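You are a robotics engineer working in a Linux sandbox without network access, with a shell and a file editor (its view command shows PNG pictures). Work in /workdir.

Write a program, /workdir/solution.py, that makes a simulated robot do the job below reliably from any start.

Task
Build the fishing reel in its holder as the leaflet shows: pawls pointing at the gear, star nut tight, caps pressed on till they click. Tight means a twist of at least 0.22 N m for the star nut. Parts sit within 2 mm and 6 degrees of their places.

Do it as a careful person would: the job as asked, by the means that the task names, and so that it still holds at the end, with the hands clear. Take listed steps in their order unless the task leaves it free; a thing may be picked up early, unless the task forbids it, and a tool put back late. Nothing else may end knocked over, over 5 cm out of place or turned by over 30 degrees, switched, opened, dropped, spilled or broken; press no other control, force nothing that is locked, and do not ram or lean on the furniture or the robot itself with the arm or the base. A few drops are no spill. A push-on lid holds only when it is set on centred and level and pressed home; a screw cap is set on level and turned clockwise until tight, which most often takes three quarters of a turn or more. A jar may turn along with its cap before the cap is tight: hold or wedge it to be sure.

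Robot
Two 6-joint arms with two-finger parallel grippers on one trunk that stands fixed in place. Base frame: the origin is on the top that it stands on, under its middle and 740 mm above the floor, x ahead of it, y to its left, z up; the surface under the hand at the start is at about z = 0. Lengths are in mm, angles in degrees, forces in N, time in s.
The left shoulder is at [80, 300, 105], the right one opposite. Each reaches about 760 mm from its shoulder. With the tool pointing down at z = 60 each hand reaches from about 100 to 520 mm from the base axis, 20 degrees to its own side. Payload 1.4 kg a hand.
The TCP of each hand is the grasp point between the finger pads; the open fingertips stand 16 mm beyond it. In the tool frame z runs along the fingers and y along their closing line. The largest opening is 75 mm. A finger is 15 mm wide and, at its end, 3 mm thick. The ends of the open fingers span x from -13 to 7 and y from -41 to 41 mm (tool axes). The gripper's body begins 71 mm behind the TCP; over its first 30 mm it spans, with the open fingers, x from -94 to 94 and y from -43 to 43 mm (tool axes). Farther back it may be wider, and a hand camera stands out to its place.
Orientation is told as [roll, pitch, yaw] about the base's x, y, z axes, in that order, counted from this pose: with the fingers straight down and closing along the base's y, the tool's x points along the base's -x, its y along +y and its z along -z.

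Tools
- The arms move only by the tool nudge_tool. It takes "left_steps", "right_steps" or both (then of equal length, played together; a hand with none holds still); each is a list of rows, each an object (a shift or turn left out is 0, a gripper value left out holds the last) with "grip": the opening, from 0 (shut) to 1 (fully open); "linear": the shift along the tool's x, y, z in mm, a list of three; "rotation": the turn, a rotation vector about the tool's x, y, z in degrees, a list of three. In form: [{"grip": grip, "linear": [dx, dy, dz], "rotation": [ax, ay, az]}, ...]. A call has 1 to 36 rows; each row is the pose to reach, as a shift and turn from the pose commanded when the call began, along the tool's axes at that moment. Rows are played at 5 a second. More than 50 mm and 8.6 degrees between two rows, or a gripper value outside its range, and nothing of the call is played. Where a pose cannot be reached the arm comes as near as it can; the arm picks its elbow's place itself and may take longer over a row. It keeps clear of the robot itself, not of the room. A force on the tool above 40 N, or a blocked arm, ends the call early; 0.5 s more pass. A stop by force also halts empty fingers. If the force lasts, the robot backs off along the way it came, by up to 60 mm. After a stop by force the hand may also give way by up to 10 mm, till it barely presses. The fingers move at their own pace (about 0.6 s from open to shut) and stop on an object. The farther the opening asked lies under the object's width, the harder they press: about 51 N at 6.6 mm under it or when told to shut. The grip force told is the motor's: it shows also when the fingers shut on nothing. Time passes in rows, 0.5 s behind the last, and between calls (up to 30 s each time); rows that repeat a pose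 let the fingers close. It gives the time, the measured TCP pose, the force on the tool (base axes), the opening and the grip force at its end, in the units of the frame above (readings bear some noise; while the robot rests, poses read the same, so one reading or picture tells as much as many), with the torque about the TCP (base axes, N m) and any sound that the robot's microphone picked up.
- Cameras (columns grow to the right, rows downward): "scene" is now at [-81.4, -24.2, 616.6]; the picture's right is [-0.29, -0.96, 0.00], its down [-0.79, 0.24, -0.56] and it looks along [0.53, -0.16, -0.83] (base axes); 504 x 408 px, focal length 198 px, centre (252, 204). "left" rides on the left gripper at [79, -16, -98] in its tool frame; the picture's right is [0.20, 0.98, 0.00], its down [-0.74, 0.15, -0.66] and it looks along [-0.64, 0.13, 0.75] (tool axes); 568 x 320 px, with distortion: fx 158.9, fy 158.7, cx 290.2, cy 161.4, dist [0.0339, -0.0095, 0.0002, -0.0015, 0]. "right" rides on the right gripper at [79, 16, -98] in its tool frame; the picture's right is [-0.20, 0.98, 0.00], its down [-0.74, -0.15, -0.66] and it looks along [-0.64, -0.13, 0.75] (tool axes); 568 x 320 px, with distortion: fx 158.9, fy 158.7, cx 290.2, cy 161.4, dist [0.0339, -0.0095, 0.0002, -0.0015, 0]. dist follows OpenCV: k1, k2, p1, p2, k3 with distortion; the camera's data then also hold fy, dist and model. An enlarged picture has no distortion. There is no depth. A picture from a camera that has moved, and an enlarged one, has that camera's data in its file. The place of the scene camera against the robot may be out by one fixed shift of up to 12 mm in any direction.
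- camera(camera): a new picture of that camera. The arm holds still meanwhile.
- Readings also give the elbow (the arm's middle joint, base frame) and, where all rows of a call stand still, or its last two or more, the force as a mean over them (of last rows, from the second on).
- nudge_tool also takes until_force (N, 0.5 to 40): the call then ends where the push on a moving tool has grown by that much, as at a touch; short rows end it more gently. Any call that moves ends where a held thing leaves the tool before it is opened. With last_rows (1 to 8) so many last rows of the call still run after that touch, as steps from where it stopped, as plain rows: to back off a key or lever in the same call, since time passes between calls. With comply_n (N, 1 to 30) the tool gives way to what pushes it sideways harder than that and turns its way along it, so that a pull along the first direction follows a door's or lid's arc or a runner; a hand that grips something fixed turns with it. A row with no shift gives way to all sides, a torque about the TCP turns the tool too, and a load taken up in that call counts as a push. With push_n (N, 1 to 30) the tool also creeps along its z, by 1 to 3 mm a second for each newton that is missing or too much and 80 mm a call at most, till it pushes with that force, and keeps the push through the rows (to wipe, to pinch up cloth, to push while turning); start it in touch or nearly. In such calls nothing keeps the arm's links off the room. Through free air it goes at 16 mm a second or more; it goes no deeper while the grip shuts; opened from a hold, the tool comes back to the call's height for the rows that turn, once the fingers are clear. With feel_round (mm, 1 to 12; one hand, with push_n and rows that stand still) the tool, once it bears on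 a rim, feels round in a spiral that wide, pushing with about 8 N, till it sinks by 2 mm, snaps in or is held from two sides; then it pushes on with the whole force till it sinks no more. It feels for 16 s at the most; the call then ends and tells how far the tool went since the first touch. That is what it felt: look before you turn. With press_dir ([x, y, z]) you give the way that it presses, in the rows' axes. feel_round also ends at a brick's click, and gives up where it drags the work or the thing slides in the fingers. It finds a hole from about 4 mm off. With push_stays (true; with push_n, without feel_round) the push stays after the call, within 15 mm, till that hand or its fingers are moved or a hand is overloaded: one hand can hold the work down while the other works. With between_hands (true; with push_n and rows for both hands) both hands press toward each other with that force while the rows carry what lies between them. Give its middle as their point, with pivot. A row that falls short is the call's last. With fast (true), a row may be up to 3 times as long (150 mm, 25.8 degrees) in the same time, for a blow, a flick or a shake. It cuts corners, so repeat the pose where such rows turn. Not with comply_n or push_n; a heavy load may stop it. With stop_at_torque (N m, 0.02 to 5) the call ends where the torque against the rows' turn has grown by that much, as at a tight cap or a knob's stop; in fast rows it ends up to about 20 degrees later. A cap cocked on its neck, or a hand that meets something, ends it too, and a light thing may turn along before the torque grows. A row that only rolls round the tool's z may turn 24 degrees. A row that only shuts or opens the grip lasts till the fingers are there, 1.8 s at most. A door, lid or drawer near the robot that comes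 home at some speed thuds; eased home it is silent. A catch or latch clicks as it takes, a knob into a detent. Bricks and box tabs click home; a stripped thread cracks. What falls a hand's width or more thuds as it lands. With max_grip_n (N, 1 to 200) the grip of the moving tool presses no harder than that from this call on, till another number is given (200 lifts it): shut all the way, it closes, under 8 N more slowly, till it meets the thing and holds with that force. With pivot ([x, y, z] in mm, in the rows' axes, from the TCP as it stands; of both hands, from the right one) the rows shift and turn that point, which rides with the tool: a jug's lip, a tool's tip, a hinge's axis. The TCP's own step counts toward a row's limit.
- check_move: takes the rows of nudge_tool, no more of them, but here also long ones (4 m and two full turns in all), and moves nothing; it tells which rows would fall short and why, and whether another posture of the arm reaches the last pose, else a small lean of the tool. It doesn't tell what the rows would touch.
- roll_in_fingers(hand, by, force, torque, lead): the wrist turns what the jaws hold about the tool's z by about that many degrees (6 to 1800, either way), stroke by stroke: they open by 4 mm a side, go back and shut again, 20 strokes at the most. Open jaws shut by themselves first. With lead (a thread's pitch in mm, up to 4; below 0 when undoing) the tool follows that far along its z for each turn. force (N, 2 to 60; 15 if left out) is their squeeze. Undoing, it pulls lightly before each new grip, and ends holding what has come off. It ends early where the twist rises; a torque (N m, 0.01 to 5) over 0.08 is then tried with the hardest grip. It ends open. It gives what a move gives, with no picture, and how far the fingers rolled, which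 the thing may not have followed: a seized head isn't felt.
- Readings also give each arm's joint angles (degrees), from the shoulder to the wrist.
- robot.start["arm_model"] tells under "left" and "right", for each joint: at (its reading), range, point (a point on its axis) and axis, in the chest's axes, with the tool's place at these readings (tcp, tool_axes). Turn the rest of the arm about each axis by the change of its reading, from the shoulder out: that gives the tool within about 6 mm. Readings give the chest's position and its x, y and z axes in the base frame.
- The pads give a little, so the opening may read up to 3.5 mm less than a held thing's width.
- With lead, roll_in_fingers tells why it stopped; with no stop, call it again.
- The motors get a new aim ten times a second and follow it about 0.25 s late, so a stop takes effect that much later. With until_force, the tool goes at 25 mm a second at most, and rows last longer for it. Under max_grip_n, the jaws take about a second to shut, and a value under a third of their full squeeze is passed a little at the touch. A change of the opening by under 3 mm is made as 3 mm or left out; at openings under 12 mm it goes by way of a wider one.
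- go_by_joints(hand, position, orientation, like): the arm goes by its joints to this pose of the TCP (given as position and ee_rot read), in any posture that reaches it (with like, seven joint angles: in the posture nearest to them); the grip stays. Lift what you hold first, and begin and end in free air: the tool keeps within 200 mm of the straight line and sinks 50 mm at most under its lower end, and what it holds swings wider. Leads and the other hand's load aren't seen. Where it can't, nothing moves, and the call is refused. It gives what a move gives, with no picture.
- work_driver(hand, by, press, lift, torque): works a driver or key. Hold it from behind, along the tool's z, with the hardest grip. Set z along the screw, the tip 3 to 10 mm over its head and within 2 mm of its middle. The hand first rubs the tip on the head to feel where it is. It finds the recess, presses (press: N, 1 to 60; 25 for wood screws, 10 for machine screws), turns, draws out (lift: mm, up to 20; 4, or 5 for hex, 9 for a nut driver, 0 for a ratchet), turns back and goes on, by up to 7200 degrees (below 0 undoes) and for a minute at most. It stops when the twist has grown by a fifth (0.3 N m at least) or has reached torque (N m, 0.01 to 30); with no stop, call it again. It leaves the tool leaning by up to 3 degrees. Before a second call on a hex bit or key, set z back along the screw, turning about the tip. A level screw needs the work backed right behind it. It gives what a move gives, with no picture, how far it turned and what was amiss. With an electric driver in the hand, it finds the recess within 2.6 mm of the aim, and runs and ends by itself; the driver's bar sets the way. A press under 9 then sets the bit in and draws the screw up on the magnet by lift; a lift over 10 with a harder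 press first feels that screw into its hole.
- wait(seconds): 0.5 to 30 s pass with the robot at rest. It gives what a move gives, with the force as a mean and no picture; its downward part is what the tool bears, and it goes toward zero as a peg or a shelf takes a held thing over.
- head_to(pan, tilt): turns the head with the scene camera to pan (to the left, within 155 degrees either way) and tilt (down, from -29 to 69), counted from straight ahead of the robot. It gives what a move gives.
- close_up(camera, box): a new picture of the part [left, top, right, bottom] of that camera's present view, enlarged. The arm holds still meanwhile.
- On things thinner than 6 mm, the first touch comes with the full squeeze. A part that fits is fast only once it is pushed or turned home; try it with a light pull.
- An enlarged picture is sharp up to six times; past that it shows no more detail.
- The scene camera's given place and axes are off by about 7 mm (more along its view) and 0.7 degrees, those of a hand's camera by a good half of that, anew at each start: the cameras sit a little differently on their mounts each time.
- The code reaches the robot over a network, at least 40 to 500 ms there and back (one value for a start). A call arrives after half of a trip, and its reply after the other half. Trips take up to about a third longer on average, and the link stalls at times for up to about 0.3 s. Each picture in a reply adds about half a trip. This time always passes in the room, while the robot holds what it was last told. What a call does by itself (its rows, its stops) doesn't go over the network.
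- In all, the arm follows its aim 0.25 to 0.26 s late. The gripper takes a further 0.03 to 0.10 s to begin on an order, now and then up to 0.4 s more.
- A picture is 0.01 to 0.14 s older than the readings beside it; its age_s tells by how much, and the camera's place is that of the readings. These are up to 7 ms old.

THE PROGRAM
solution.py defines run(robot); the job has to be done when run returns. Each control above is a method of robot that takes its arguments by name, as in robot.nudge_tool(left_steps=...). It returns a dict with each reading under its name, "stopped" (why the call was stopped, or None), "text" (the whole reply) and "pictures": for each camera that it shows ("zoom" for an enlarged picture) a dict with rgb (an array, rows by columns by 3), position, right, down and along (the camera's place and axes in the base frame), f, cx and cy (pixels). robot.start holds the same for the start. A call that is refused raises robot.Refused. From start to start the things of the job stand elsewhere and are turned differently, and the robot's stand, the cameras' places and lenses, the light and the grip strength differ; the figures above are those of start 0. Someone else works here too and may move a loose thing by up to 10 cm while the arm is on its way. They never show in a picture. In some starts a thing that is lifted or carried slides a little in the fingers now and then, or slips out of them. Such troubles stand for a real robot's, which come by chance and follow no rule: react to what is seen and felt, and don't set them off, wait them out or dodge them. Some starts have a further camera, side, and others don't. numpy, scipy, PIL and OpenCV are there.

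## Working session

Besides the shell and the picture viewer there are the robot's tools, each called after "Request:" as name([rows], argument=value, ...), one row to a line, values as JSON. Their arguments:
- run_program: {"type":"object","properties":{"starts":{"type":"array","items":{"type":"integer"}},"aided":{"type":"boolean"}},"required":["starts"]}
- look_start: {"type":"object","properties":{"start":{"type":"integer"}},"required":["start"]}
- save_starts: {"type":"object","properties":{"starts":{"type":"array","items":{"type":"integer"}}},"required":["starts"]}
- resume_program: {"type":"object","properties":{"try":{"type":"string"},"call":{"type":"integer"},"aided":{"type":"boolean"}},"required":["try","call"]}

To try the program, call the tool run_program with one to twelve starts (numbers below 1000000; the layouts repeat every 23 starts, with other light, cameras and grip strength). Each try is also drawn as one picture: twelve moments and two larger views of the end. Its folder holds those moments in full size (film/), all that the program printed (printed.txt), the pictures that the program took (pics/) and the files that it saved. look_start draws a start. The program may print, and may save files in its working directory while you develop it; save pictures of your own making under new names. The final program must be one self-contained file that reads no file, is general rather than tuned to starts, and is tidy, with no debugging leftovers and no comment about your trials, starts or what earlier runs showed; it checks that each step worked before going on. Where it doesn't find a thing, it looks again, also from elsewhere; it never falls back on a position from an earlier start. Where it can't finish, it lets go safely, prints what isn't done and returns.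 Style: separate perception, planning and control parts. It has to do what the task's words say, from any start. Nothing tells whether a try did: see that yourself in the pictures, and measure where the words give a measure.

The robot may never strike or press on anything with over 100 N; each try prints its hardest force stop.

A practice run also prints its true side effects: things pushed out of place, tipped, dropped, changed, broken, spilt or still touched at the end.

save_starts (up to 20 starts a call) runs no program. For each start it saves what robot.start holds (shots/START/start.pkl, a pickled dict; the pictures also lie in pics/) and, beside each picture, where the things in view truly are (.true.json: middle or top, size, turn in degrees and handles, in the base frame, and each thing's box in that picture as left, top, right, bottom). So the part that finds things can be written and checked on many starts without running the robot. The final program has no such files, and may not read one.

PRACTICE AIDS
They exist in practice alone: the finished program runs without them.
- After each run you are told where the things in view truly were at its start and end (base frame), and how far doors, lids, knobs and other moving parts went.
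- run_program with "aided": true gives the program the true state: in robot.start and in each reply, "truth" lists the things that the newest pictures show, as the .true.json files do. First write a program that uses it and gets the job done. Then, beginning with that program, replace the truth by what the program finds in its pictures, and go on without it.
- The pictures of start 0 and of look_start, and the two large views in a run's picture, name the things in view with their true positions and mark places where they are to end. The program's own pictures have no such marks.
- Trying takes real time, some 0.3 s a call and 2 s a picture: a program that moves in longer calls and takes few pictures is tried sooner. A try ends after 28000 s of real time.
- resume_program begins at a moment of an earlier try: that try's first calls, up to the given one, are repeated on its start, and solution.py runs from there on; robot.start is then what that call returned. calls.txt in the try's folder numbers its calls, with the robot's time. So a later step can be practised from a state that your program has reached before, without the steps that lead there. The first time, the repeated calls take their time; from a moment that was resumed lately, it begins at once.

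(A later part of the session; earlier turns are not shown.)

```bash
cd /workdir && cat src/60_control.py
```

```text
# ======================================================================================================
# Control: moving an arm
# ======================================================================================================

FULL_OPENING = 75.0
USUAL_TRAIL = np.array([0.2, 0.62, 0.38, 0.3, 0.43, 0.22])
MOST_SAG = np.array([0.15, 1.0, 1.0, 1.0, 0.4, 0.3])
JOINT_STIFFNESS = np.array([80.0, 80.0, 80.0, 10.0, 10.0, 10.0])


class Trouble(Exception):
    """A step went wrong, and has to be begun again."""


class Slip(Trouble):
    """The load has left the fingers."""


class Arm:
    """Moves one arm. Friction makes each joint trail its aim, so the aim is put ahead by what was seen of that."""

    def __init__(self, robot, side):
        self.robot, self.side = robot, side
        self.posture = Posture(side, robot.start)
        self.linkage = self.posture.linkage
        self.eye = HandEye(robot, self.posture)
        self.aim = self.posture.read.copy()
        self.trail = USUAL_TRAIL * [[-1], [1]]
        self.aim_known = True
        self.way_back, self.answers = [], {}
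        self.push = 0.0
        self.clicks = 0
        self.reply = robot.start
        self.load = self.grasp = self.partner = None

    @property
    def tool(self):
        return self.posture.tool

    @property
    def gap(self):
        return self.posture.gap

    @property
    def parked(self):
        return bool(np.abs(self.posture.read - self.linkage.station(*PARKED)).max() < 6)

    def note(self, reply):
        self.reply = reply
        self.posture.note(reply)
        self.clicks += any(sound in reply["text"] for sound in ("click", "snap"))
        if self.load:
            self.load.pose = self.tool @ self.grasp.part

    def rows(self, aims, opening=None):
        """Joint aims as rows, with turns that go on steadily past half a turn."""
        back, turn, rows = self.linkage.tool(self.aim).inverse(), np.zeros(3), []
        for step in (back @ self.linkage.tool(aim) for aim in aims):
            short = rotation_vector(step.R)
            turn = short if norm(short - turn) < 180 else short - 360 * unit(short)
            rows.append({"linear": step.p.tolist(), "rotation": turn.tolist()})
        if opening is not None:
            rows[0]["grip"] = float(np.clip(opening / FULL_OPENING, 0, 1))
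        return {self.side + "_steps": rows}

    def verdict(self, stations):
        """What the robot says of a way through some joint readings, with the fingers as they stand; nothing moves."""
        aims = [self.aim] + [joints + self.trail.mean(0) for joints in stations]
        aims = np.concatenate([np.linspace(a, b, 1 + 35 // len(stations))[1:] for a, b in zip(aims, aims[1:])] + [aims[-1:]])
        try:
            return self.robot.check_move(**self.rows(aims))["text"]
        except self.robot.Refused:
            return ""

    def may_pass(self, stations):
        return not stations or "would meet" not in self.verdict(stations)

    def may_reach(self, joints):
        """Whether the robot lets the arm stand like this, once the other arm is parked."""
        key = (*np.round(joints / 2), round(self.gap / 5), self.partner.parked)
        if key not in self.answers:
            text = self.verdict([joints])
            self.answers[key] = "no clear posture" not in text or "other arm" in text and not self.partner.parked
        return self.answers[key]

    def play(self, aims, opening=None, **options):
        """Plays rows of joint aims; tells whether all were played."""
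        aims = np.clip(aims, LOWEST_JOINTS + 0.3, HIGHEST_JOINTS - 0.3)
        aims[:, 2] = np.maximum(aims[:, 2], FOREARM_BEND + 1)
        for batch in np.split(aims, range(36, len(aims), 36)):
            try:
                self.note(self.robot.nudge_tool(**self.rows(batch, opening), **options))
            except self.robot.Refused as refusal:
                raise Trouble(f"a move was refused: {refusal}") from None
            passed, self.aim = [self.aim, *batch], batch[-1]
            refused = re.search(r"as far as the arm can: row (\d+)", self.reply["text"])
            stopped = refused or self.reply["stopped"]
            if self.reply["stopped"]:
                self.lose_aim()
                self.partner.lose_aim()
            elif refused:
                self.posture.shun(passed[int(refused[1])])
                self.lose_aim()
                self.find_aim(passed[max(int(refused[1]) - 2, 0)])
            if self.load and (self.gap < self.grasp.hold.width - 6 or "left the tool" in self.reply["text"]):
                raise Slip(f"the {self.load.kind.name} slipped out of the fingers")
            if stopped:
                return False
        return True

    def follow(self, path, opening=None, free=False, push=0.0, **options):
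        """Goes through joint readings, pushing down with some force by the end.

        After a slow move through free air, it notes how far each joint trails.
        """
        self.find_aim()
        middle, half = self.trail.mean(0), (self.trail[1] - self.trail[0]) / 2
        lead, last, aims = np.clip((self.ahead - middle) / half, -1, 1), self.posture.read, []
        for joints, force in zip(path, np.linspace(self.push, push, len(path) + 1)[1:]):
            lead, last = np.clip(lead + (joints - last) / 0.06, -1, 1), joints
            aims.append(joints + middle + lead * half + self.bend(joints, force))
        self.push = push
        done = self.play(self.in_steps(aims + aims[-1:]), opening, **options)
        if done and free and not push:
            surprise = np.clip(self.ahead - middle - lead * half, -0.3, 0.3) * (np.abs(lead) > 0.99)
            middle = np.clip(middle + 0.25 * surprise, -MOST_SAG, MOST_SAG)
            half = np.clip(half + 0.2 * surprise * lead, 0.4 * USUAL_TRAIL, 2.5 * USUAL_TRAIL)
            self.trail = middle + half * [[-1], [1]]
        return done

    @property
    def ahead(self):
        """How far the aim is ahead of the joints, apart from what the load and the push need."""
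        return self.aim - self.posture.read - self.bend(self.posture.read, self.push)

    def bend(self, joints, push):
        """How far the aim has to be ahead of the joints for the hand to bear its load and push down with a force."""
        force = (self.load.kind.weight if self.load else 0.0) - push
        levers = np.degrees(self.linkage.twist(joints, self.linkage.tool(joints)((0, 0, 12)))[2]) / 1000
        return np.degrees(levers * force / JOINT_STIFFNESS)

    def in_steps(self, aims):
        """Puts in rows where two aims lie too far apart."""
        rows = [self.aim]
        for aim in aims:
            for count in itertools.count(2):
                between = np.linspace(rows[-1], aim, count)
                poses = [self.linkage.tool(joints) for joints in between]
                if all(norm(a.p - b.p) < 46 and a.turn_to(b) < 8 for a, b in zip(poses, poses[1:])):
                    break
            rows += list(between[1:])
        return np.array(rows[1:])

    def travel(self, stations, pace=40.0):
        """Goes by the joints from station to station, slowing down at each."""
        path = [self.posture.read]
        for last, station in zip(path + stations, stations):
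            poses = [self.linkage.tool(joints) for joints in np.linspace(last, station, 7)]
            rows = sum(max(norm(a.p - b.p) / pace, a.turn_to(b) / 7.0) for a, b in zip(poses, poses[1:]))
            if rows > 0.02:
                share = np.linspace(0, 1, 2 + math.ceil(1.25 * rows))[1:]
                share = share - np.sin(2 * math.pi * share) / (8 * math.pi)
                path += [last + part * (station - last) for part in share]
        done = self.follow(path[1:] or path)
        misses = np.abs(path - self.posture.read).max(1)
        self.way_back = path[misses.argmin()::-1]
        if done and misses[-1] > 6:
            self.lose_aim()
        if not done or misses[-1] > 6:
            self.posture.shun(self.posture.read, path[-1])
            raise Trouble("the arm was stopped on its way")

    def slide(self, tool, pace=8.0, opening=None, free=True, push=0.0):
        """Takes the tool straight to a pose, by so many mm a row."""
        start = self.tool
        count = max(1, math.ceil(max(norm(tool.p - start.p) / pace, start.turn_to(tool) / 5)))
        shares_of_way = list(np.linspace(0, 1, count + 1)[1:-1]) + [1 - 0.3 / count] * (count > 1) + [1.0]
        return self.follow([self.posture.nearest_joints(start.toward(tool, share))[0] for share in shares_of_way],
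                           opening, free and pace <= 10, push)

    def swing(self, tool, about, angle, push=0.0, **options):
        """Turns the tool from a pose about an upright axis."""
        angles = np.linspace(0, angle, 1 + math.ceil(abs(angle) / 7.5))[1:]
        path = [self.posture.nearest_joints(tool.turned(rot_z(a), about))[0] for a in angles]
        return not path or self.follow(path, push=push, **options)

    @property
    def twist(self):
        """The torque against a clockwise turn."""
        return float(self.reply[self.side + "_ft_torque"][2])

    def settle(self, tool, point=(0, 0, FINGERTIP), within=0.45, tries=4):
        """Goes to a pose again and again, till a point of the tool lies right above or at its place; tells if it got near."""
        for attempt in range(tries + 2):
            miss = tool(point) - self.tool(point)
            near = norm(miss[:2]) < within + 2.5
            if near and (attempt >= tries or norm(miss[:2]) < within and abs(miss[2]) < max(within, 1.2)
                         and self.tool.turn_to(tool) < max(within, 0.8)):
                return True
            if attempt == tries:
                self.lose_aim()
            self.slide(tool)
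        return norm(flat(tool(point) - self.tool(point))) < within + 2.5

    def lower(self, tool, step=9.0):
        """Sinks to a pose by short steps; tells whether nothing held the hand or its load up."""
        for _ in range(30):
            height = max(self.tool.p[2] - tool.p[2] - step, 0.0)
            self.slide(tool.raised(height), 5.0, free=False)
            if self.tool.p[2] - tool.p[2] - height > (3.5 if height == 0 else 0.6 * step):
                return False
            if height == 0:
                return True
        return False

    def touch_down(self, tool, beyond=8.0):
        """Sinks through a pose till the hand or its load is held up; tells whether it was."""
        for depth in np.arange(2.5, beyond + 0.1, 2.0):
            if not self.slide(tool.raised(-depth), 4.0, free=False):
                break
            if self.tool.p[2] - (tool.p[2] - depth) > 1.7:
                return True
        return False

    def press(self, tool, firmest, beyond=3.0):
        """Goes down the line through a pose, pushing the harder the less it sinks, till it sinks no more or there is a click."""
        push, clicks = 0.0, self.clicks
        for _ in range(40):
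            before = self.tool.p[2]
            if not self.slide(tool.raised(before - 6 - tool.p[2]), 3.0, free=False, push=push) or self.clicks > clicks:
                return
            sunk, off = before - self.tool.p[2], self.tool.p - tool.p
            if sunk < 0.4 and push >= firmest or off[2] < -beyond or norm(off[:2]) > 7:
                return
            push = min(push + max(5 - sunk, 0.0), firmest)

    def relax(self):
        """Aims the joints at where they are."""
        self.push = 0.0
        self.play(self.in_steps(list(np.linspace(self.aim, self.posture.read + self.trail.mean(0), 3)[1:])))

    def open(self, opening):
        for _ in range(2):
            if abs(self.gap - opening) > 2:
                self.play(np.array([self.aim] * 2), opening)

    def close(self, force):
        self.play(np.array([self.aim] * 3), 0.0, max_grip_n=force)

    def lose_aim(self):
        self.aim, self.aim_known, self.push = self.posture.read.copy(), False, 0.0

    def find_aim(self, joints=None):
        """After a stop the aim is not known exactly; an absolute move to where the hand is, or near by, sets it anew."""
        if not self.aim_known:
            joints = self.aim if joints is None else joints
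            aim = self.linkage.tool(joints)
            axes = aim.R @ TOOL_DOWN
            angles = [bearing_of((axes[2, 2], axes[2, 1])), -math.degrees(math.asin(axes[2, 0])), bearing_of(axes[:, 0])]
            with contextlib.suppress(self.robot.Refused):
                self.note(self.robot.go_by_joints(hand=self.side, position=aim.p.tolist(), orientation=angles,
                                                  like=list(self.reply[self.side + "_joint angles"])))
                self.aim, self.aim_known = joints, True
```

```bash
cd /workdir && cat src/70_job.py
```

```text
# ======================================================================================================
# Control: the steps of the job
# ======================================================================================================

WORST_PLAN = 9.0
TABLE_DROP = 8.0
LIGHT_PUSH, FIRM_PUSH = 3.0, 27.0
SLIDING = (0.7, 0.3, 4.0), (0.7, 6.0, 4.0)
SEEKING = (0, 0), (0, 0), (1.3, 0), (-1.3, 0), (0, 1.3), (0, -1.3), (2.6, 0), (-2.6, 0)
FREE_TWIST, TIGHT_TWIST = 0.14, 0.42


class Stuck(Exception):
    """The job can't go on."""


class Bench:
    """The robot at the table: looking, travelling, taking things up and setting them down."""

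    def __init__(self, robot):
        self.robot = robot
        self.scene = Scene()
        self.arms = left, right = [Arm(robot, side) for side in SIDES]
        left.partner, right.partner = right, left
        self.overhead = Camera(robot, "scene")
        self.has_head = "head pan, tilt" in robot.start
        self.last_places, self.vain_searches = {}, []
        self.taken_from = None

    def room(self, arm, but=()):
        """The room that an arm has once the other is parked."""
        other = arm.partner.linkage
        return Room(self.scene, arm, other.bulk(other.station(*PARKED)), but)

    def go(self, arm, joints, opening=None):
        """Parks the other arm, and takes an arm to joint readings."""
        if not arm.partner.parked:
            self.park(arm.partner)
        self.travel(arm, joints, opening)

    def park(self, arm, station=PARKED):
        self.travel(arm, arm.linkage.station(*station), may_retreat=not arm.load)

    def travel(self, arm, joints, opening=None, may_retreat=False):
        """Takes an arm to joint readings by a free way. Where there is none, it may first go back as it came."""
        room = Room(self.scene, arm, arm.partner.linkage.bulk(arm.partner.posture.read))
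        load = (arm.load.kind.shape, arm.grasp.part) if arm.load else None
        if opening is not None and (opening < arm.gap or room.around_hand(arm.tool, opening) > 2):
            arm.open(opening)
        path = room.route(joints, arm.gap, load)
        if path is not None:
            arm.travel(path, 30.0 if load else 42.0)
            arm.open(arm.gap if opening is None else opening)
        elif may_retreat:
            arm.follow(arm.way_back)
            self.travel(arm, joints, opening)
        else:
            arm.posture.shun(joints)
            raise Trouble("no free way for the arm")

    def start(self):
        """Looks over the table with the arms as they stand and with the arms drawn aside."""
        calibrated = [arm.eye.calibrate() for arm in self.arms]
        self.survey()
        for arm, done in zip(self.arms, calibrated):
            if done:
                arm.eye.look_round(self.scene, flat(arm.tool.p) * [0.9, 0.7, 0], 250.0)
            lifted = Pose(flat(arm.tool.p) + max(arm.tool.p[2], 180) * UP, rot_y(-20) @ arm.tool.R)
            arm.travel([arm.posture.nearest_joints(lifted)[0], arm.linkage.station(*ASIDE)])
            arm.aim_known = False
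            done = done or arm.eye.calibrate()
            arm.travel([arm.linkage.station(*PARKED)])
            if not (done or arm.eye.calibrate()):
                raise Stuck("the fingertips don't show in the hand's camera")
        self.survey()

    def find_holder(self):
        for _ in range(4):
            self.search(HOLDER)
            with contextlib.suppress(Trouble):
                return self.confirm(self.handiest_arm(self.scene.one(HOLDER)), self.scene.one(HOLDER))
        raise Stuck("the holder doesn't show")

    def handiest_arm(self, thing):
        """The nearer arm, unless only the other one can take a thing."""
        def can_take(arm):
            return thing.kind in HOLDS and first_grasp(self.room(arm), thing) is not None

        arms = sorted(self.arms, key=lambda arm: arm.linkage.reach_to(thing.pose.p))
        return next(filter(can_take, arms), arms[0])

    def survey(self):
        cells = CELLS[::3, ::3].reshape(-1, 3)
        cells = cells[within_reach(cells)]
        blockers = [(MAST, Pose())] + [blocker for arm in self.arms for blocker in arm.posture.blockers()]
        for pan in (-30, 30) if self.has_head else (0,):
            if self.has_head:
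                self.robot.head_to(pan=pan, tilt=57)
                pose = camera_pose(self.robot.camera(camera="scene")["pictures"]["scene"])
                pictures = self.overhead.take(pose, cells[cells[:, 1] * np.sign(pan) > -200], 4.5)
            else:
                pictures = self.overhead.take(self.overhead.told, cells, 6.0)
            head = [] if self.has_head else [(HEAD, Pose())]
            self.scene.survey(View.stitched(pictures, camera_pose(pictures[0]), blockers + head))

    def inspect(self, arm, point, reach=70.0):
        """Goes to look at a place from near by; returns the things that were seen there."""
        joints = viewpoint(self.room(arm), point, reach)
        if joints is None:
            raise Trouble("no place to look from")
        self.go(arm, joints, 50.0)
        return arm.eye.look_round(self.scene, flat(point), reach)

    def search(self, kind):
        """Looks for a loose thing of a kind till one is known for sure; after all looks the likeliest has to do."""
        for _ in self.looks(kind):
            if any(thing.merit >= SURE for thing in self.scene.loose(kind)):
                return
        self.vain_searches.append(kind)
        if not self.scene.loose(kind) or self.vain_searches.count(kind) > 2:
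            raise Stuck(f"no {kind.name} is to be seen")
        self.scene.loose(kind)[0].merits[kind] = SURE

    def looks(self, kind):
        """Looks where a kind was last, at what might be it, and all over the table; pauses after each look."""
        visited = []

        def second_looks():
            for thing in self.scene.might_be(kind):
                if all(norm(thing.pose.p - place) > 30 for place in visited):
                    visited.append(thing.pose.p)
                    thing.doubt()
                    yield self.glance(thing.middle, 70.0)

        if kind in self.last_places:
            self.glance(self.last_places.pop(kind))
        yield
        yield from second_looks()
        for _ in range(2):
            self.scene.searched[:] = False
            for station in (PARKED, ASIDE):
                for arm in self.arms:
                    with contextlib.suppress(Trouble):
                        self.park(arm, station)
                yield self.survey()
            yield from second_looks()
            while (point := self.scene.least_searched()) is not None:
                self.scene.searched |= np.linalg.norm(CELLS - point, axis=2) < 130
                yield self.glance(point)
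                yield from second_looks()
            if kind in self.scene.lost and kind not in LARGE_KINDS:
                yield self.look_on_top(kind)

    def look_on_top(self, kind):
        """Looks from two sides whether a part has fallen onto one of the large things."""
        bases = [thing for thing in self.scene.things if thing.kind in SHELVES and thing.state != FITTED]
        for base, side in itertools.product(bases, (-45, 45)):
            arm = min(self.arms, key=lambda arm: arm.linkage.reach_to(base.pose.p))
            point = base.pose.p + side * heading(arm.linkage.direction_to(base.pose.p) + 90) + 60 * UP
            joints = steep_viewpoint(self.room(arm), point)
            if joints is not None:
                self.go(arm, joints, FULL_OPENING)
                arm.eye.look_on_top(self.scene, base, kind)

    def glance(self, point, reach=170.0):
        for arm in sorted(self.arms, key=lambda arm: abs(arm.linkage.reach_to(point) - 350)):
            with contextlib.suppress(Trouble):
                return self.inspect(arm, point, reach)

    def confirm(self, arm, thing):
        """Goes to look at a thing from near by, and returns it as it is found there."""
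        reach = 70.0 + thing.kind.shape.radius / 2
        looker = arm if viewpoint(self.room(arm), thing.middle, reach) is not None else arm.partner
        try:
            seen = self.inspect(looker, thing.middle, reach)
        except Trouble:
            thing.merits[thing.kind.upright] *= 0.9
            raise
        if looker is not arm:
            self.park(looker)
        seen = [other for other in self.scene.loose(thing.kind) if other in seen and other.merit >= SURE]
        if not seen:
            self.forget(thing)
            raise Trouble(f"the {thing.kind.name} isn't where it was")
        thing = min(seen, key=lambda other: norm(other.pose.p - thing.pose.p))
        if thing.kind.upright in self.scene.lost and len(lies_of(thing.kind)) > 1:
            self.tell_lie(arm, thing)
        if thing.kind in HOLDS:
            arm.open(HOLDS[thing.kind][0].width + 12)
        return thing

    def tell_lie(self, arm, thing):
        """Looks from right above whether a thing stands upright, or how it lies."""
        joints = steep_viewpoint(self.room(arm), thing.middle)
        if joints is not None:
            self.go(arm, joints, 60.0)
            if view := arm.eye.view(thing.middle + (thing.kind.shape.radius + 8) * round_directions(8), 5.0):
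                kind, fit = best_lie(view.moved(arm.tool), thing, self.scene.neighbours(thing))
                if fit.score > 0.25:
                    thing.kind, thing.pose = kind, Pose(flat(fit.pose.p) + thing.pose.p[2] * UP, rot_z(fit.pose.yaw))

    def sight(self, arm, thing, zoom=4.0, **options):
        """Finds a known thing again from where the hand is."""
        view = arm.eye.view(thing.middle + min(thing.kind.shape.radius + 6, 60) * round_directions(8), zoom)
        others = self.scene.neighbours(thing) + ([arm.load.placed] if arm.load else [])
        return view and arm.eye.insist(view, thing, others, **options)

    def hidden(self, arm, thing):
        """The share of a thing that its neighbours hide from a hand's camera."""
        others = [other.placed for other in self.scene.near(thing.pose.p, 100, [thing])]
        return hidden_share(*thing.placed, arm.tool(arm.eye.mount.p), others)

    def pick(self, arm, thing, grasp):
        """Takes a thing up and finds how it sits in the fingers."""
        hold, shape = grasp.hold, thing.kind.shape
        zoom = 4.5 if shape.radius < 30 else 2.5
        above, target = hold.clearance(thing.kind), thing.pose @ grasp.part.inverse()
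        near = min(above, 40.0) - 6

        def failure(reason):
            arm.posture.shun(arm.posture.nearest_joints(target)[0])
            return Trouble(f"the {thing.kind.name} {reason}")

        self.go(arm, arm.posture.nearest_joints(target.raised(above))[0], grasp.opening)
        for height, lower, play in ((above, near, 3.0), (near, 4.0, 1.0)):
            if not self.sight(arm, thing, zoom, play=play) and (height == above or self.hidden(arm, thing) < 0.5):
                raise failure("isn't where it was")
            target = thing.pose @ grasp.part.inverse()
            if not arm.settle(target.raised(height), within=grasp.spare / 2, tries=2):
                raise failure("can't be reached this way")
            arm.slide(target.raised(lower))
        touched = hold.floor is not None and arm.touch_down(target.raised(hold.floor - hold.height))
        if touched:
            arm.posture.felt(lowest_point(hand_shape(round(arm.gap)), arm.tool), thing.pose.p[2] + hold.floor)
        if not touched or hold.height > hold.floor:
            arm.settle(target, within=1.0, tries=2)
        else:
            arm.relax()
        arm.close(hold.force)
        if not -4.5 < arm.gap - hold.width < 0.8:
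            arm.open(grasp.opening)
            arm.slide(arm.tool.raised(above))
            raise failure("isn't between the fingers")
        part = arm.tool.inverse() @ thing.pose
        part = part.turned(turn_onto(part.axis, part.axis * [1, 0, 1]), part((0, 0, hold.height + 4)))
        grasp.part = part.shifted([0, -part((0, 0, hold.height + 4))[1], 0])
        arm.load, arm.grasp, thing.state, self.taken_from = thing, grasp, HELD, thing.pose.p
        arm.slide(arm.tool.raised(12))
        self.check_load(arm, (1.5, 0.4, 0.4 if touched else 0.9), (0.7, 0.7, 5))

    def check_load(self, arm, shift=(0.3, 0.15, 0.15), turn=(0.3, 0.3, 1.0), view=None):
        """Looks how the load sits in the fingers now."""
        kind, grasp = arm.load.kind, arm.grasp
        view = view or self.grip_view(arm)
        others = [(other.kind.shape, arm.tool.inverse() @ other.pose) for other in self.scene.near(arm.tool.p, 50)]
        fit, slid = (arm.eye.held(view, kind, grasp.part, *doubt, others) for doubt in ((shift, turn), SLIDING))
        if slid.score > max(fit.score + 0.12, 0.3):
            grasp.part = slid.pose
        elif fit.score > 0.2:
            grasp.part = fit.pose
        arm.load.pose = arm.tool @ grasp.part

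    def grip_view(self, arm):
        shape = arm.load.kind.shape
        return arm.eye.view(arm.tool([(0, 0, FINGERTIP)]), 4.0 if shape.radius < 30 else 2.0)

    def forget(self, thing):
        """Gives up the idea of where a thing is; it will be looked for around there first."""
        self.scene.things = [other for other in self.scene.things if other is not thing]
        self.scene.lost.add(thing.kind.upright)
        self.last_places[thing.kind.upright] = flat(thing.pose.p)

    def put_aside(self, arm):
        """Sets the load down on some free place, or where it was taken from if that is better for it."""
        spots = free_spots(self.scene, arm.load, arm.linkage, arm.load.pose.p)
        spots.insert(0 if arm.load.kind is WASHER else len(spots), self.taken_from)
        for spot in spots:
            if settings_of(self.room(arm), arm.load.kind, arm.grasp, Pose(spot), 10, TABLE_DROP, turns=ALL_WAYS):
                return self.set_down(arm, Pose(spot), ALL_WAYS)
        if norm(flat(arm.load.pose.p - self.taken_from)) > 20:
            raise Stuck(f"there is no free place for the {arm.load.kind.name}")
        return self.put_under(arm)

    def put_under(self, arm):
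        """Sets the load down on what is right under it."""
        arm.lower(arm.tool.raised(-arm.load.pose.p[2] - 3))
        arm.relax()
        thing = arm.load
        self.let_go(arm, LOOSE, thing.pose.p[2] + thing.kind.shape.height)
        self.forget(thing)

    def carry_to(self, arm, thing, spots, suits=lambda pose: True):
        """Sets a thing down on the first of some spots where that can be done, turned so that it suits."""
        room = self.room(arm)
        if first_grasp(room, thing) is None:
            return False
        for spot in spots:
            turns = with_twins(thing.kind, [turn for turn in thing.kind.yaws(45) if suits(Pose(spot, rot_z(turn)))])
            plan = turns and plan_move(room, thing, Pose(spot), 10, 0, LONG_LEANS, turns)
            if plan:
                self.pick(arm, thing, plan[1])
< truncated lines 303-447 >
...             plan = self.best_plan(thing, seat, leans)
                if plan and plan[0] is arm:
                    self.pick(arm, thing, plan[2])
                    return arm
                if not plan and not any(self.prepare(one, thing, seat, leans) for one in (arm, arm.partner)):
                    break
        self.forget(thing)
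        raise Trouble(f"the {seat.kind.name} can't be brought to its place")

    def prepare(self, arm, thing, seat, leans):
        """Takes one step toward having a thing stand so that it can be fitted; tells whether there was such a step."""
        goal = self.seat_pose(seat).p
        if thing.kind is not seat.kind:
            return self.stand_up(arm, thing, goal)
        return self.make_handy(arm, thing, goal, lambda pose: self.best_plan(Thing(seat.kind, pose), seat, leans))

    def sight_seat(self, arm, seat):
        """Looks at the load, the holder and the thing that carries the seat."""
        holder, base = self.scene.one(HOLDER), self.scene.one(seat.base)
        near = arm.eye.view(arm.tool([(0, 0, FINGERTIP)]), 4.0 if seat.kind.shape.radius < 30 else 2.0)
        views = (arm.eye.view([holder.middle - ahead * unit(flat(arm.tool.R[:, 0]))], 1.8) for ahead in (0, 60, 120))
        wide = next(filter(None, views), None)
        if wide is None:
            raise Trouble("the holder is out of sight")
        if arm.load:
            self.check_load(arm, view=near)
            for view in (near, wide):
                view.blockers.append((arm.load.kind.shape, arm.grasp.part))
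        built = self.built(seat)
        seated = [self.fitted[seat]] if seat in self.fitted and not arm.load else []
        found = arm.eye.insist(wide, holder, [thing.placed for thing in seated + built], 0.25, play=holder.unsure / 2, yaw_play=0.5)
        holder.unsure = 0.4
        if base is not holder:
            for thing in [thing for thing in built if thing is base or thing.kind is SPOOL and thing.turned]:
                others = [other.placed for other in seated + built if other is not thing]
                found = arm.eye.follow(wide, thing, others, 0.2, 0.7, 2.0) or found
            whole = Shape(Placed(thing.kind.shape, base.pose.inverse() @ thing.pose)
                          for thing in self.built(seat) if thing.pose.p[2] >= base.pose.p[2])
            found = arm.eye.follow(near, base, [thing.placed for thing in seated], 0.2, 0.7, 1.0, shape=whole) or found
        if not found:
            raise Trouble(f"the {base.kind.name} doesn't show")

    def insert(self, arm, seat):
        """Brings the load over its seat, lines it up by sight and lowers it."""
        kind = arm.load.kind
        setting = settings_of(self.room(arm), kind, arm.grasp, self.seat_pose(seat), seat.rise, seat.drop, slack=1.0)
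        if setting is None:
            raise Trouble(f"the {kind.name} has to be taken anew")

        def tool(height):
            return (self.seat_pose(seat) @ Pose(R=rot_z(setting.turn))).raised(height) @ arm.grasp.part.inverse()

        def line_up(pose, **options):
            if not arm.settle(pose, arm.grasp.part.p, **options):
                raise Trouble(f"the {kind.name} can't be lined up")

        def sinks(depth, trial):
            arm.slide(tool(max(seat.rise - depth, setting.short - 1)).shifted(trial), 3.0, free=False)
            return seat.rise - self.height_over(arm, seat) > 0.7 * depth - 1.4

        over = HOLDER_TOP + SPINDLE_TOP - self.seat_pose(seat).p[2] if seat.base is not HOLDER else seat.rise
        self.go(arm, arm.posture.nearest_joints(tool(over + 15))[0])
        if over > seat.rise:
            self.sight_seat(arm, seat)
            line_up(tool(over + 8), within=2.5, tries=1)
            arm.slide(tool(seat.rise + 12), 15.0)
        arm.clicks = 0
        for attempt, (ahead, aside) in enumerate(SEEKING):
            for height in (7, 2.5) if attempt == 0 else (2.5,):
                self.sight_seat(arm, seat)
                arm.slide(tool(seat.rise + height))
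            self.sight_seat(arm, seat)
            trial = flat(arm.tool.R @ [ahead, aside, 0])
            line_up(tool(seat.rise + 2).shifted(trial))
            if all(sinks(depth, trial) for depth in (7, 12) if depth == 7 or depth <= seat.rise - setting.short + 1):
                break
            arm.slide(tool(seat.rise + 4), free=False)
        else:
            raise Trouble(f"the {kind.name} won't go on")
        self.fitted[seat] = arm.load
        if kind is NUT:
            return arm.press(arm.tool.raised(-10), 5.0)
        lowered = arm.lower(tool(setting.short))
        if seat.firm:
            arm.press(tool(setting.short), FIRM_PUSH, 0.0 if setting.short else 8.0)
        elif not setting.short or not lowered and self.height_over(arm, seat) > seat.drop + 3:
            arm.press(tool(setting.short), LIGHT_PUSH if self.height_over(arm, seat) < 3 else FIRM_PUSH / 2)
        arm.relax()
        thing = arm.load
        self.let_go(arm, FITTED, self.seat_pose(seat).p[2] + max(seat.rise, kind.shape.height + setting.short))
        thing.pose, thing.unsure = self.seat_pose(seat) @ Pose(R=rot_z(setting.turn)), 1.0

    def see_home(self, arm, seat):
        """Looks whether a part sits on its seat, and presses it down while it doesn't."""
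        thing = self.fitted[seat]
        for tries_left in (2, 1, 0):
            off = self.measure(arm, seat)
            home = off.p[2] < 4.5 and arm.clicks if seat.kind in CLICKING else off.p[2] < (1.3 if seat.firm else 2.5)
            straight = seat.kind is not PAWL or abs(off.yaw) < 3
            if home and straight or not tries_left:
                break
            if home:
                self.straighten(arm, seat, off.yaw)
            else:
                self.press_home(arm, seat, thing)
        if not home and (off.p[2] > 3.5 or seat.kind in CLICKING):
            raise Stuck(f"the {seat.kind.name} doesn't go home")
        thing.pose = Pose(self.seat_pose(seat).p, thing.pose.R)

    def straighten(self, arm, seat, turned):
        """Grips a pawl on its pin and turns it back."""
        pawl = self.fitted[seat]
        pawl.pose = Pose(self.seat_pose(seat).p + 1.5 * UP, pawl.pose.R)
        plan = plan_move(self.room(arm, [pawl]), pawl, self.seat_pose(seat).raised(1.5), 0, 0)
        if plan:
            grasp = plan[1]
            tool = pawl.pose @ grasp.part.inverse()
            self.go(arm, arm.posture.nearest_joints(tool.raised(14))[0], grasp.opening)
            self.sight_seat(arm, seat)
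            tool = Pose(self.seat_pose(seat).p + 1.5 * UP, pawl.pose.R) @ grasp.part.inverse()
            for height in (8, 0):
                arm.settle(tool.raised(height), within=0.6)
            arm.close(200.0)
            arm.slide(arm.tool.turned(rot_z(-turned), self.seat_pose(seat).p), free=False)
            arm.open(grasp.opening)
            arm.slide(arm.tool.raised(14))

    def press_home(self, arm, seat, thing):
        """Presses on a part from above with the fingertips."""
        place = Pose(self.seat_pose(seat).p, thing.pose.R)
        clear = max(seat.rise - seat.kind.shape.height, seat.drop, thing.pose.p[2] - place.p[2]) + 8
        tool = plan_press(self.room(arm, [thing]), seat.kind, place, clear)
        if tool is None:
            raise Stuck(f"the {seat.kind.name} can't be pressed home")
        self.go(arm, arm.posture.nearest_joints(tool.raised(clear))[0], PRESSING_GAPS[seat.kind])
        self.sight_seat(arm, seat)
        arm.settle(tool.raised(clear - 4), within=0.8)
        arm.lower(tool)
        arm.press(tool, FIRM_PUSH if seat.firm else FIRM_PUSH / 2, 8.0)
        arm.relax()
        arm.slide(tool.raised(clear), 12.0)

    def measure(self, arm, seat):
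        """Looks how a part sits, from elsewhere if need be; returns its pose in its seat's frame."""
        thing = self.fitted[seat]
        place = Pose(self.seat_pose(seat).p, thing.pose.R)
        others = [other.placed for other in self.scene.things if other.state == FITTED and other is not thing]

        def hidden(eye):
            return hidden_share(thing.kind.shape, place, eye, others)

        for distance in (None, 70.0, 120.0):
            joints = distance and viewpoint(self.room(arm), thing.middle, distance, hidden)
            if joints is not None:
                self.go(arm, joints, 50.0)
            if distance or hidden(arm.tool(arm.eye.mount.p)) < 0.5:
                self.sight_seat(arm, seat)
                fit = arm.eye.seated(thing.kind, Pose(self.seat_pose(seat).p, place.R), seat.rise + 2, others)
                if fit.score > 0.3:
                    thing.pose = Pose(flat(self.seat_pose(seat).p) + fit.pose.p[2] * UP, rot_z(fit.pose.yaw))
                    return self.seat_pose(seat).inverse() @ fit.pose
        self.forget(self.fitted.pop(seat))
        raise Trouble(f"the {seat.kind.name} isn't on its seat")

    def height_over(self, arm, seat):
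        return arm.load.pose.p[2] - self.seat_pose(seat).p[2]

    def screw_on(self, arm, seat):
        """Turns the nut stroke by stroke, till it is tight in two grips."""
        nut = self.fitted[seat]
        for _ in range(40):
            if not arm.load:
                arm = self.fitter = max(self.arms, key=lambda one: spanner_grasp(self.room(one), nut)[0] + 40 * (one is arm))
                self.grip_nut(arm, seat, nut)
            self.tight_grips = self.tight_grips + 1 if self.stroke(arm, seat) else 0
            arm.relax()
            nut.pose, nut.state = Pose(flat(self.seat_pose(seat).p) + nut.pose.p[2] * UP, rot_z(nut.pose.yaw)), FITTED
            arm.load = None
            arm.open(62)
            if self.tight_grips == 2:
                self.scene.one(SPOOL).turned = True
                arm.slide(arm.tool.raised(35), 12.0)
                if self.measure(arm, seat).p[2] > 2.5:
                    raise Stuck("the star nut jams on the thread")
                return
        raise Stuck("the star nut doesn't get tight")

    def stroke(self, arm, seat):
        """Turns the nut as far as the wrist allows, by short steps once it resists; tells whether it got tight."""
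        axis = self.seat_pose(seat).p
        tool = Pose(flat(axis) + (arm.load.pose.p[2] - 1) * UP, rot_z(arm.load.pose.yaw)) @ arm.grasp.part.inverse()
        left, twists = free_swing(self.room(arm), tool, axis, arm.gap), [0.0, 0.0]
        arm.slide(tool, free=False, push=5.0)
        while left > 0 and min(twists[-2:]) < TIGHT_TWIST and twists[-1] < 1.5 * TIGHT_TWIST:
            snug = self.twist > FREE_TWIST
            step = min(left, 3 if snug else 24 if self.height_over(arm, seat) < 2.5 else 75)
            tool = tool.raised(arm.tool.p[2] - 0.3 - tool.p[2])
            if not arm.swing(tool, axis, -step, 5.0, **{} if snug else {"stop_at_torque": 0.3}):
                self.twist = TIGHT_TWIST
                return False
            tool, left = tool.turned(rot_z(-step), axis), left - step
            twists.append(arm.twist)
            self.twist = max(arm.twist, 0.9 * self.twist)
        return twists[-1] >= TIGHT_TWIST

    def grip_nut(self, arm, seat, nut):
        """Swings the open hand back over the nut, and grips it across its points."""
        for _ in range(3):
            axis, yaw = nut.pose.p, nut.pose.yaw
            grasp = spanner_grasp(self.room(arm), nut)[1]
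            above = (nut.pose @ grasp.part.inverse()).raised(6)
            if norm(flat(arm.tool.p - axis)) > 15:
                self.go(arm, arm.posture.nearest_joints(above.raised(30))[0], 62)
            angle = arm.posture.read[5] - arm.posture.nearest_joints(above)[0][5]
            arm.slide(above.turned(rot_z(-angle), axis), opening=62)
            arm.swing(above.turned(rot_z(-angle), axis), axis, angle)
            self.measure(arm, seat)
            nut.pose = Pose(nut.pose.p, rot_z(yaw + wrap(nut.pose.yaw - yaw, NUT.period)))
            if abs(wrap(nut.pose.yaw - yaw)) < 8 and norm(flat(arm.tool.p - axis)) < 15:
                break
        else:
            raise Trouble("the star nut can't be gripped")
        arm.slide(nut.pose @ grasp.part.inverse(), opening=52)
        arm.settle(nut.pose @ grasp.part.inverse(), within=0.8, tries=2)
        arm.close(200.0)
        part = arm.tool.inverse() @ nut.pose
        grasp.part = part.shifted([0, -part.p[1], 0])
        arm.load, arm.grasp, nut.state = nut, grasp, HELD

    def fit(self, seat):
        """Fits one part, and begins again where a step goes wrong."""
        slipped = False
        for arm in self.arms:
            arm.posture.shunned.clear()
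        for _ in range(20):
            try:
                for arm in [arm for arm in self.arms if arm.load]:
                    self.recover(arm, seat, slipped)
                if seat not in self.fitted:
                    self.fitter = self.fetch(seat)
                    self.insert(self.fitter, seat)
                return (self.screw_on if seat.kind is NUT else self.see_home)(self.fitter, seat)
            except Trouble as trouble:
                print("Once more:", trouble)
                slipped = isinstance(trouble, Slip)
        raise Stuck(f"the {seat.kind.name} isn't fitted")

    def recover(self, arm, seat, slipped):
        """Frees a hand after a trouble. A part that slipped out right over its seat may be on it."""
        thing, place = arm.load, self.seat_pose(seat)
        over_seat = thing.kind is seat.kind and norm(flat(thing.pose.p - place.p)) < 6
        if slipped or seat in self.fitted:
            arm.load = None
            if over_seat:
                height = np.clip(thing.pose.p[2] - place.p[2], 0, seat.rise)
                self.fitted[seat], thing.state, thing.pose = thing, FITTED, Pose(place.p + height * UP, rot_z(thing.pose.yaw))
            else:
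                self.forget(thing)
            arm.open(arm.grasp.hold.width + 7)
        arm.slide(arm.tool.raised(max(place.p[2] + seat.rise + 12 - thing.pose.p[2], 12) if over_seat else 12), free=False)
        if arm.load:
            self.put_aside(arm)

    def finish(self):
        """Sets down what is still in a hand, right below it if nowhere else, and draws the arms aside."""
        for arm in sorted(self.arms, key=lambda arm: arm.load is None):
            for step in (self.put_aside, self.put_aside, self.put_under):
                with contextlib.suppress(Trouble, Stuck):
                    if arm.load:
                        step(arm)
            with contextlib.suppress(Trouble):
                self.park(arm)


def run(robot):
    builder, done = Builder(robot), 0
    try:
        builder.start()
        builder.find_holder()
        for seat in STEPS:
            builder.fit(seat)
            done = max(done, SEATS.index(seat) + 1)
        print("The reel is built.")
    except (Stuck, Trouble) as reason:
        print(f"Stopped: {reason}. Not done:", ", ".join(seat.kind.name for seat in SEATS[done:]))
    finally:
        builder.finish()
```

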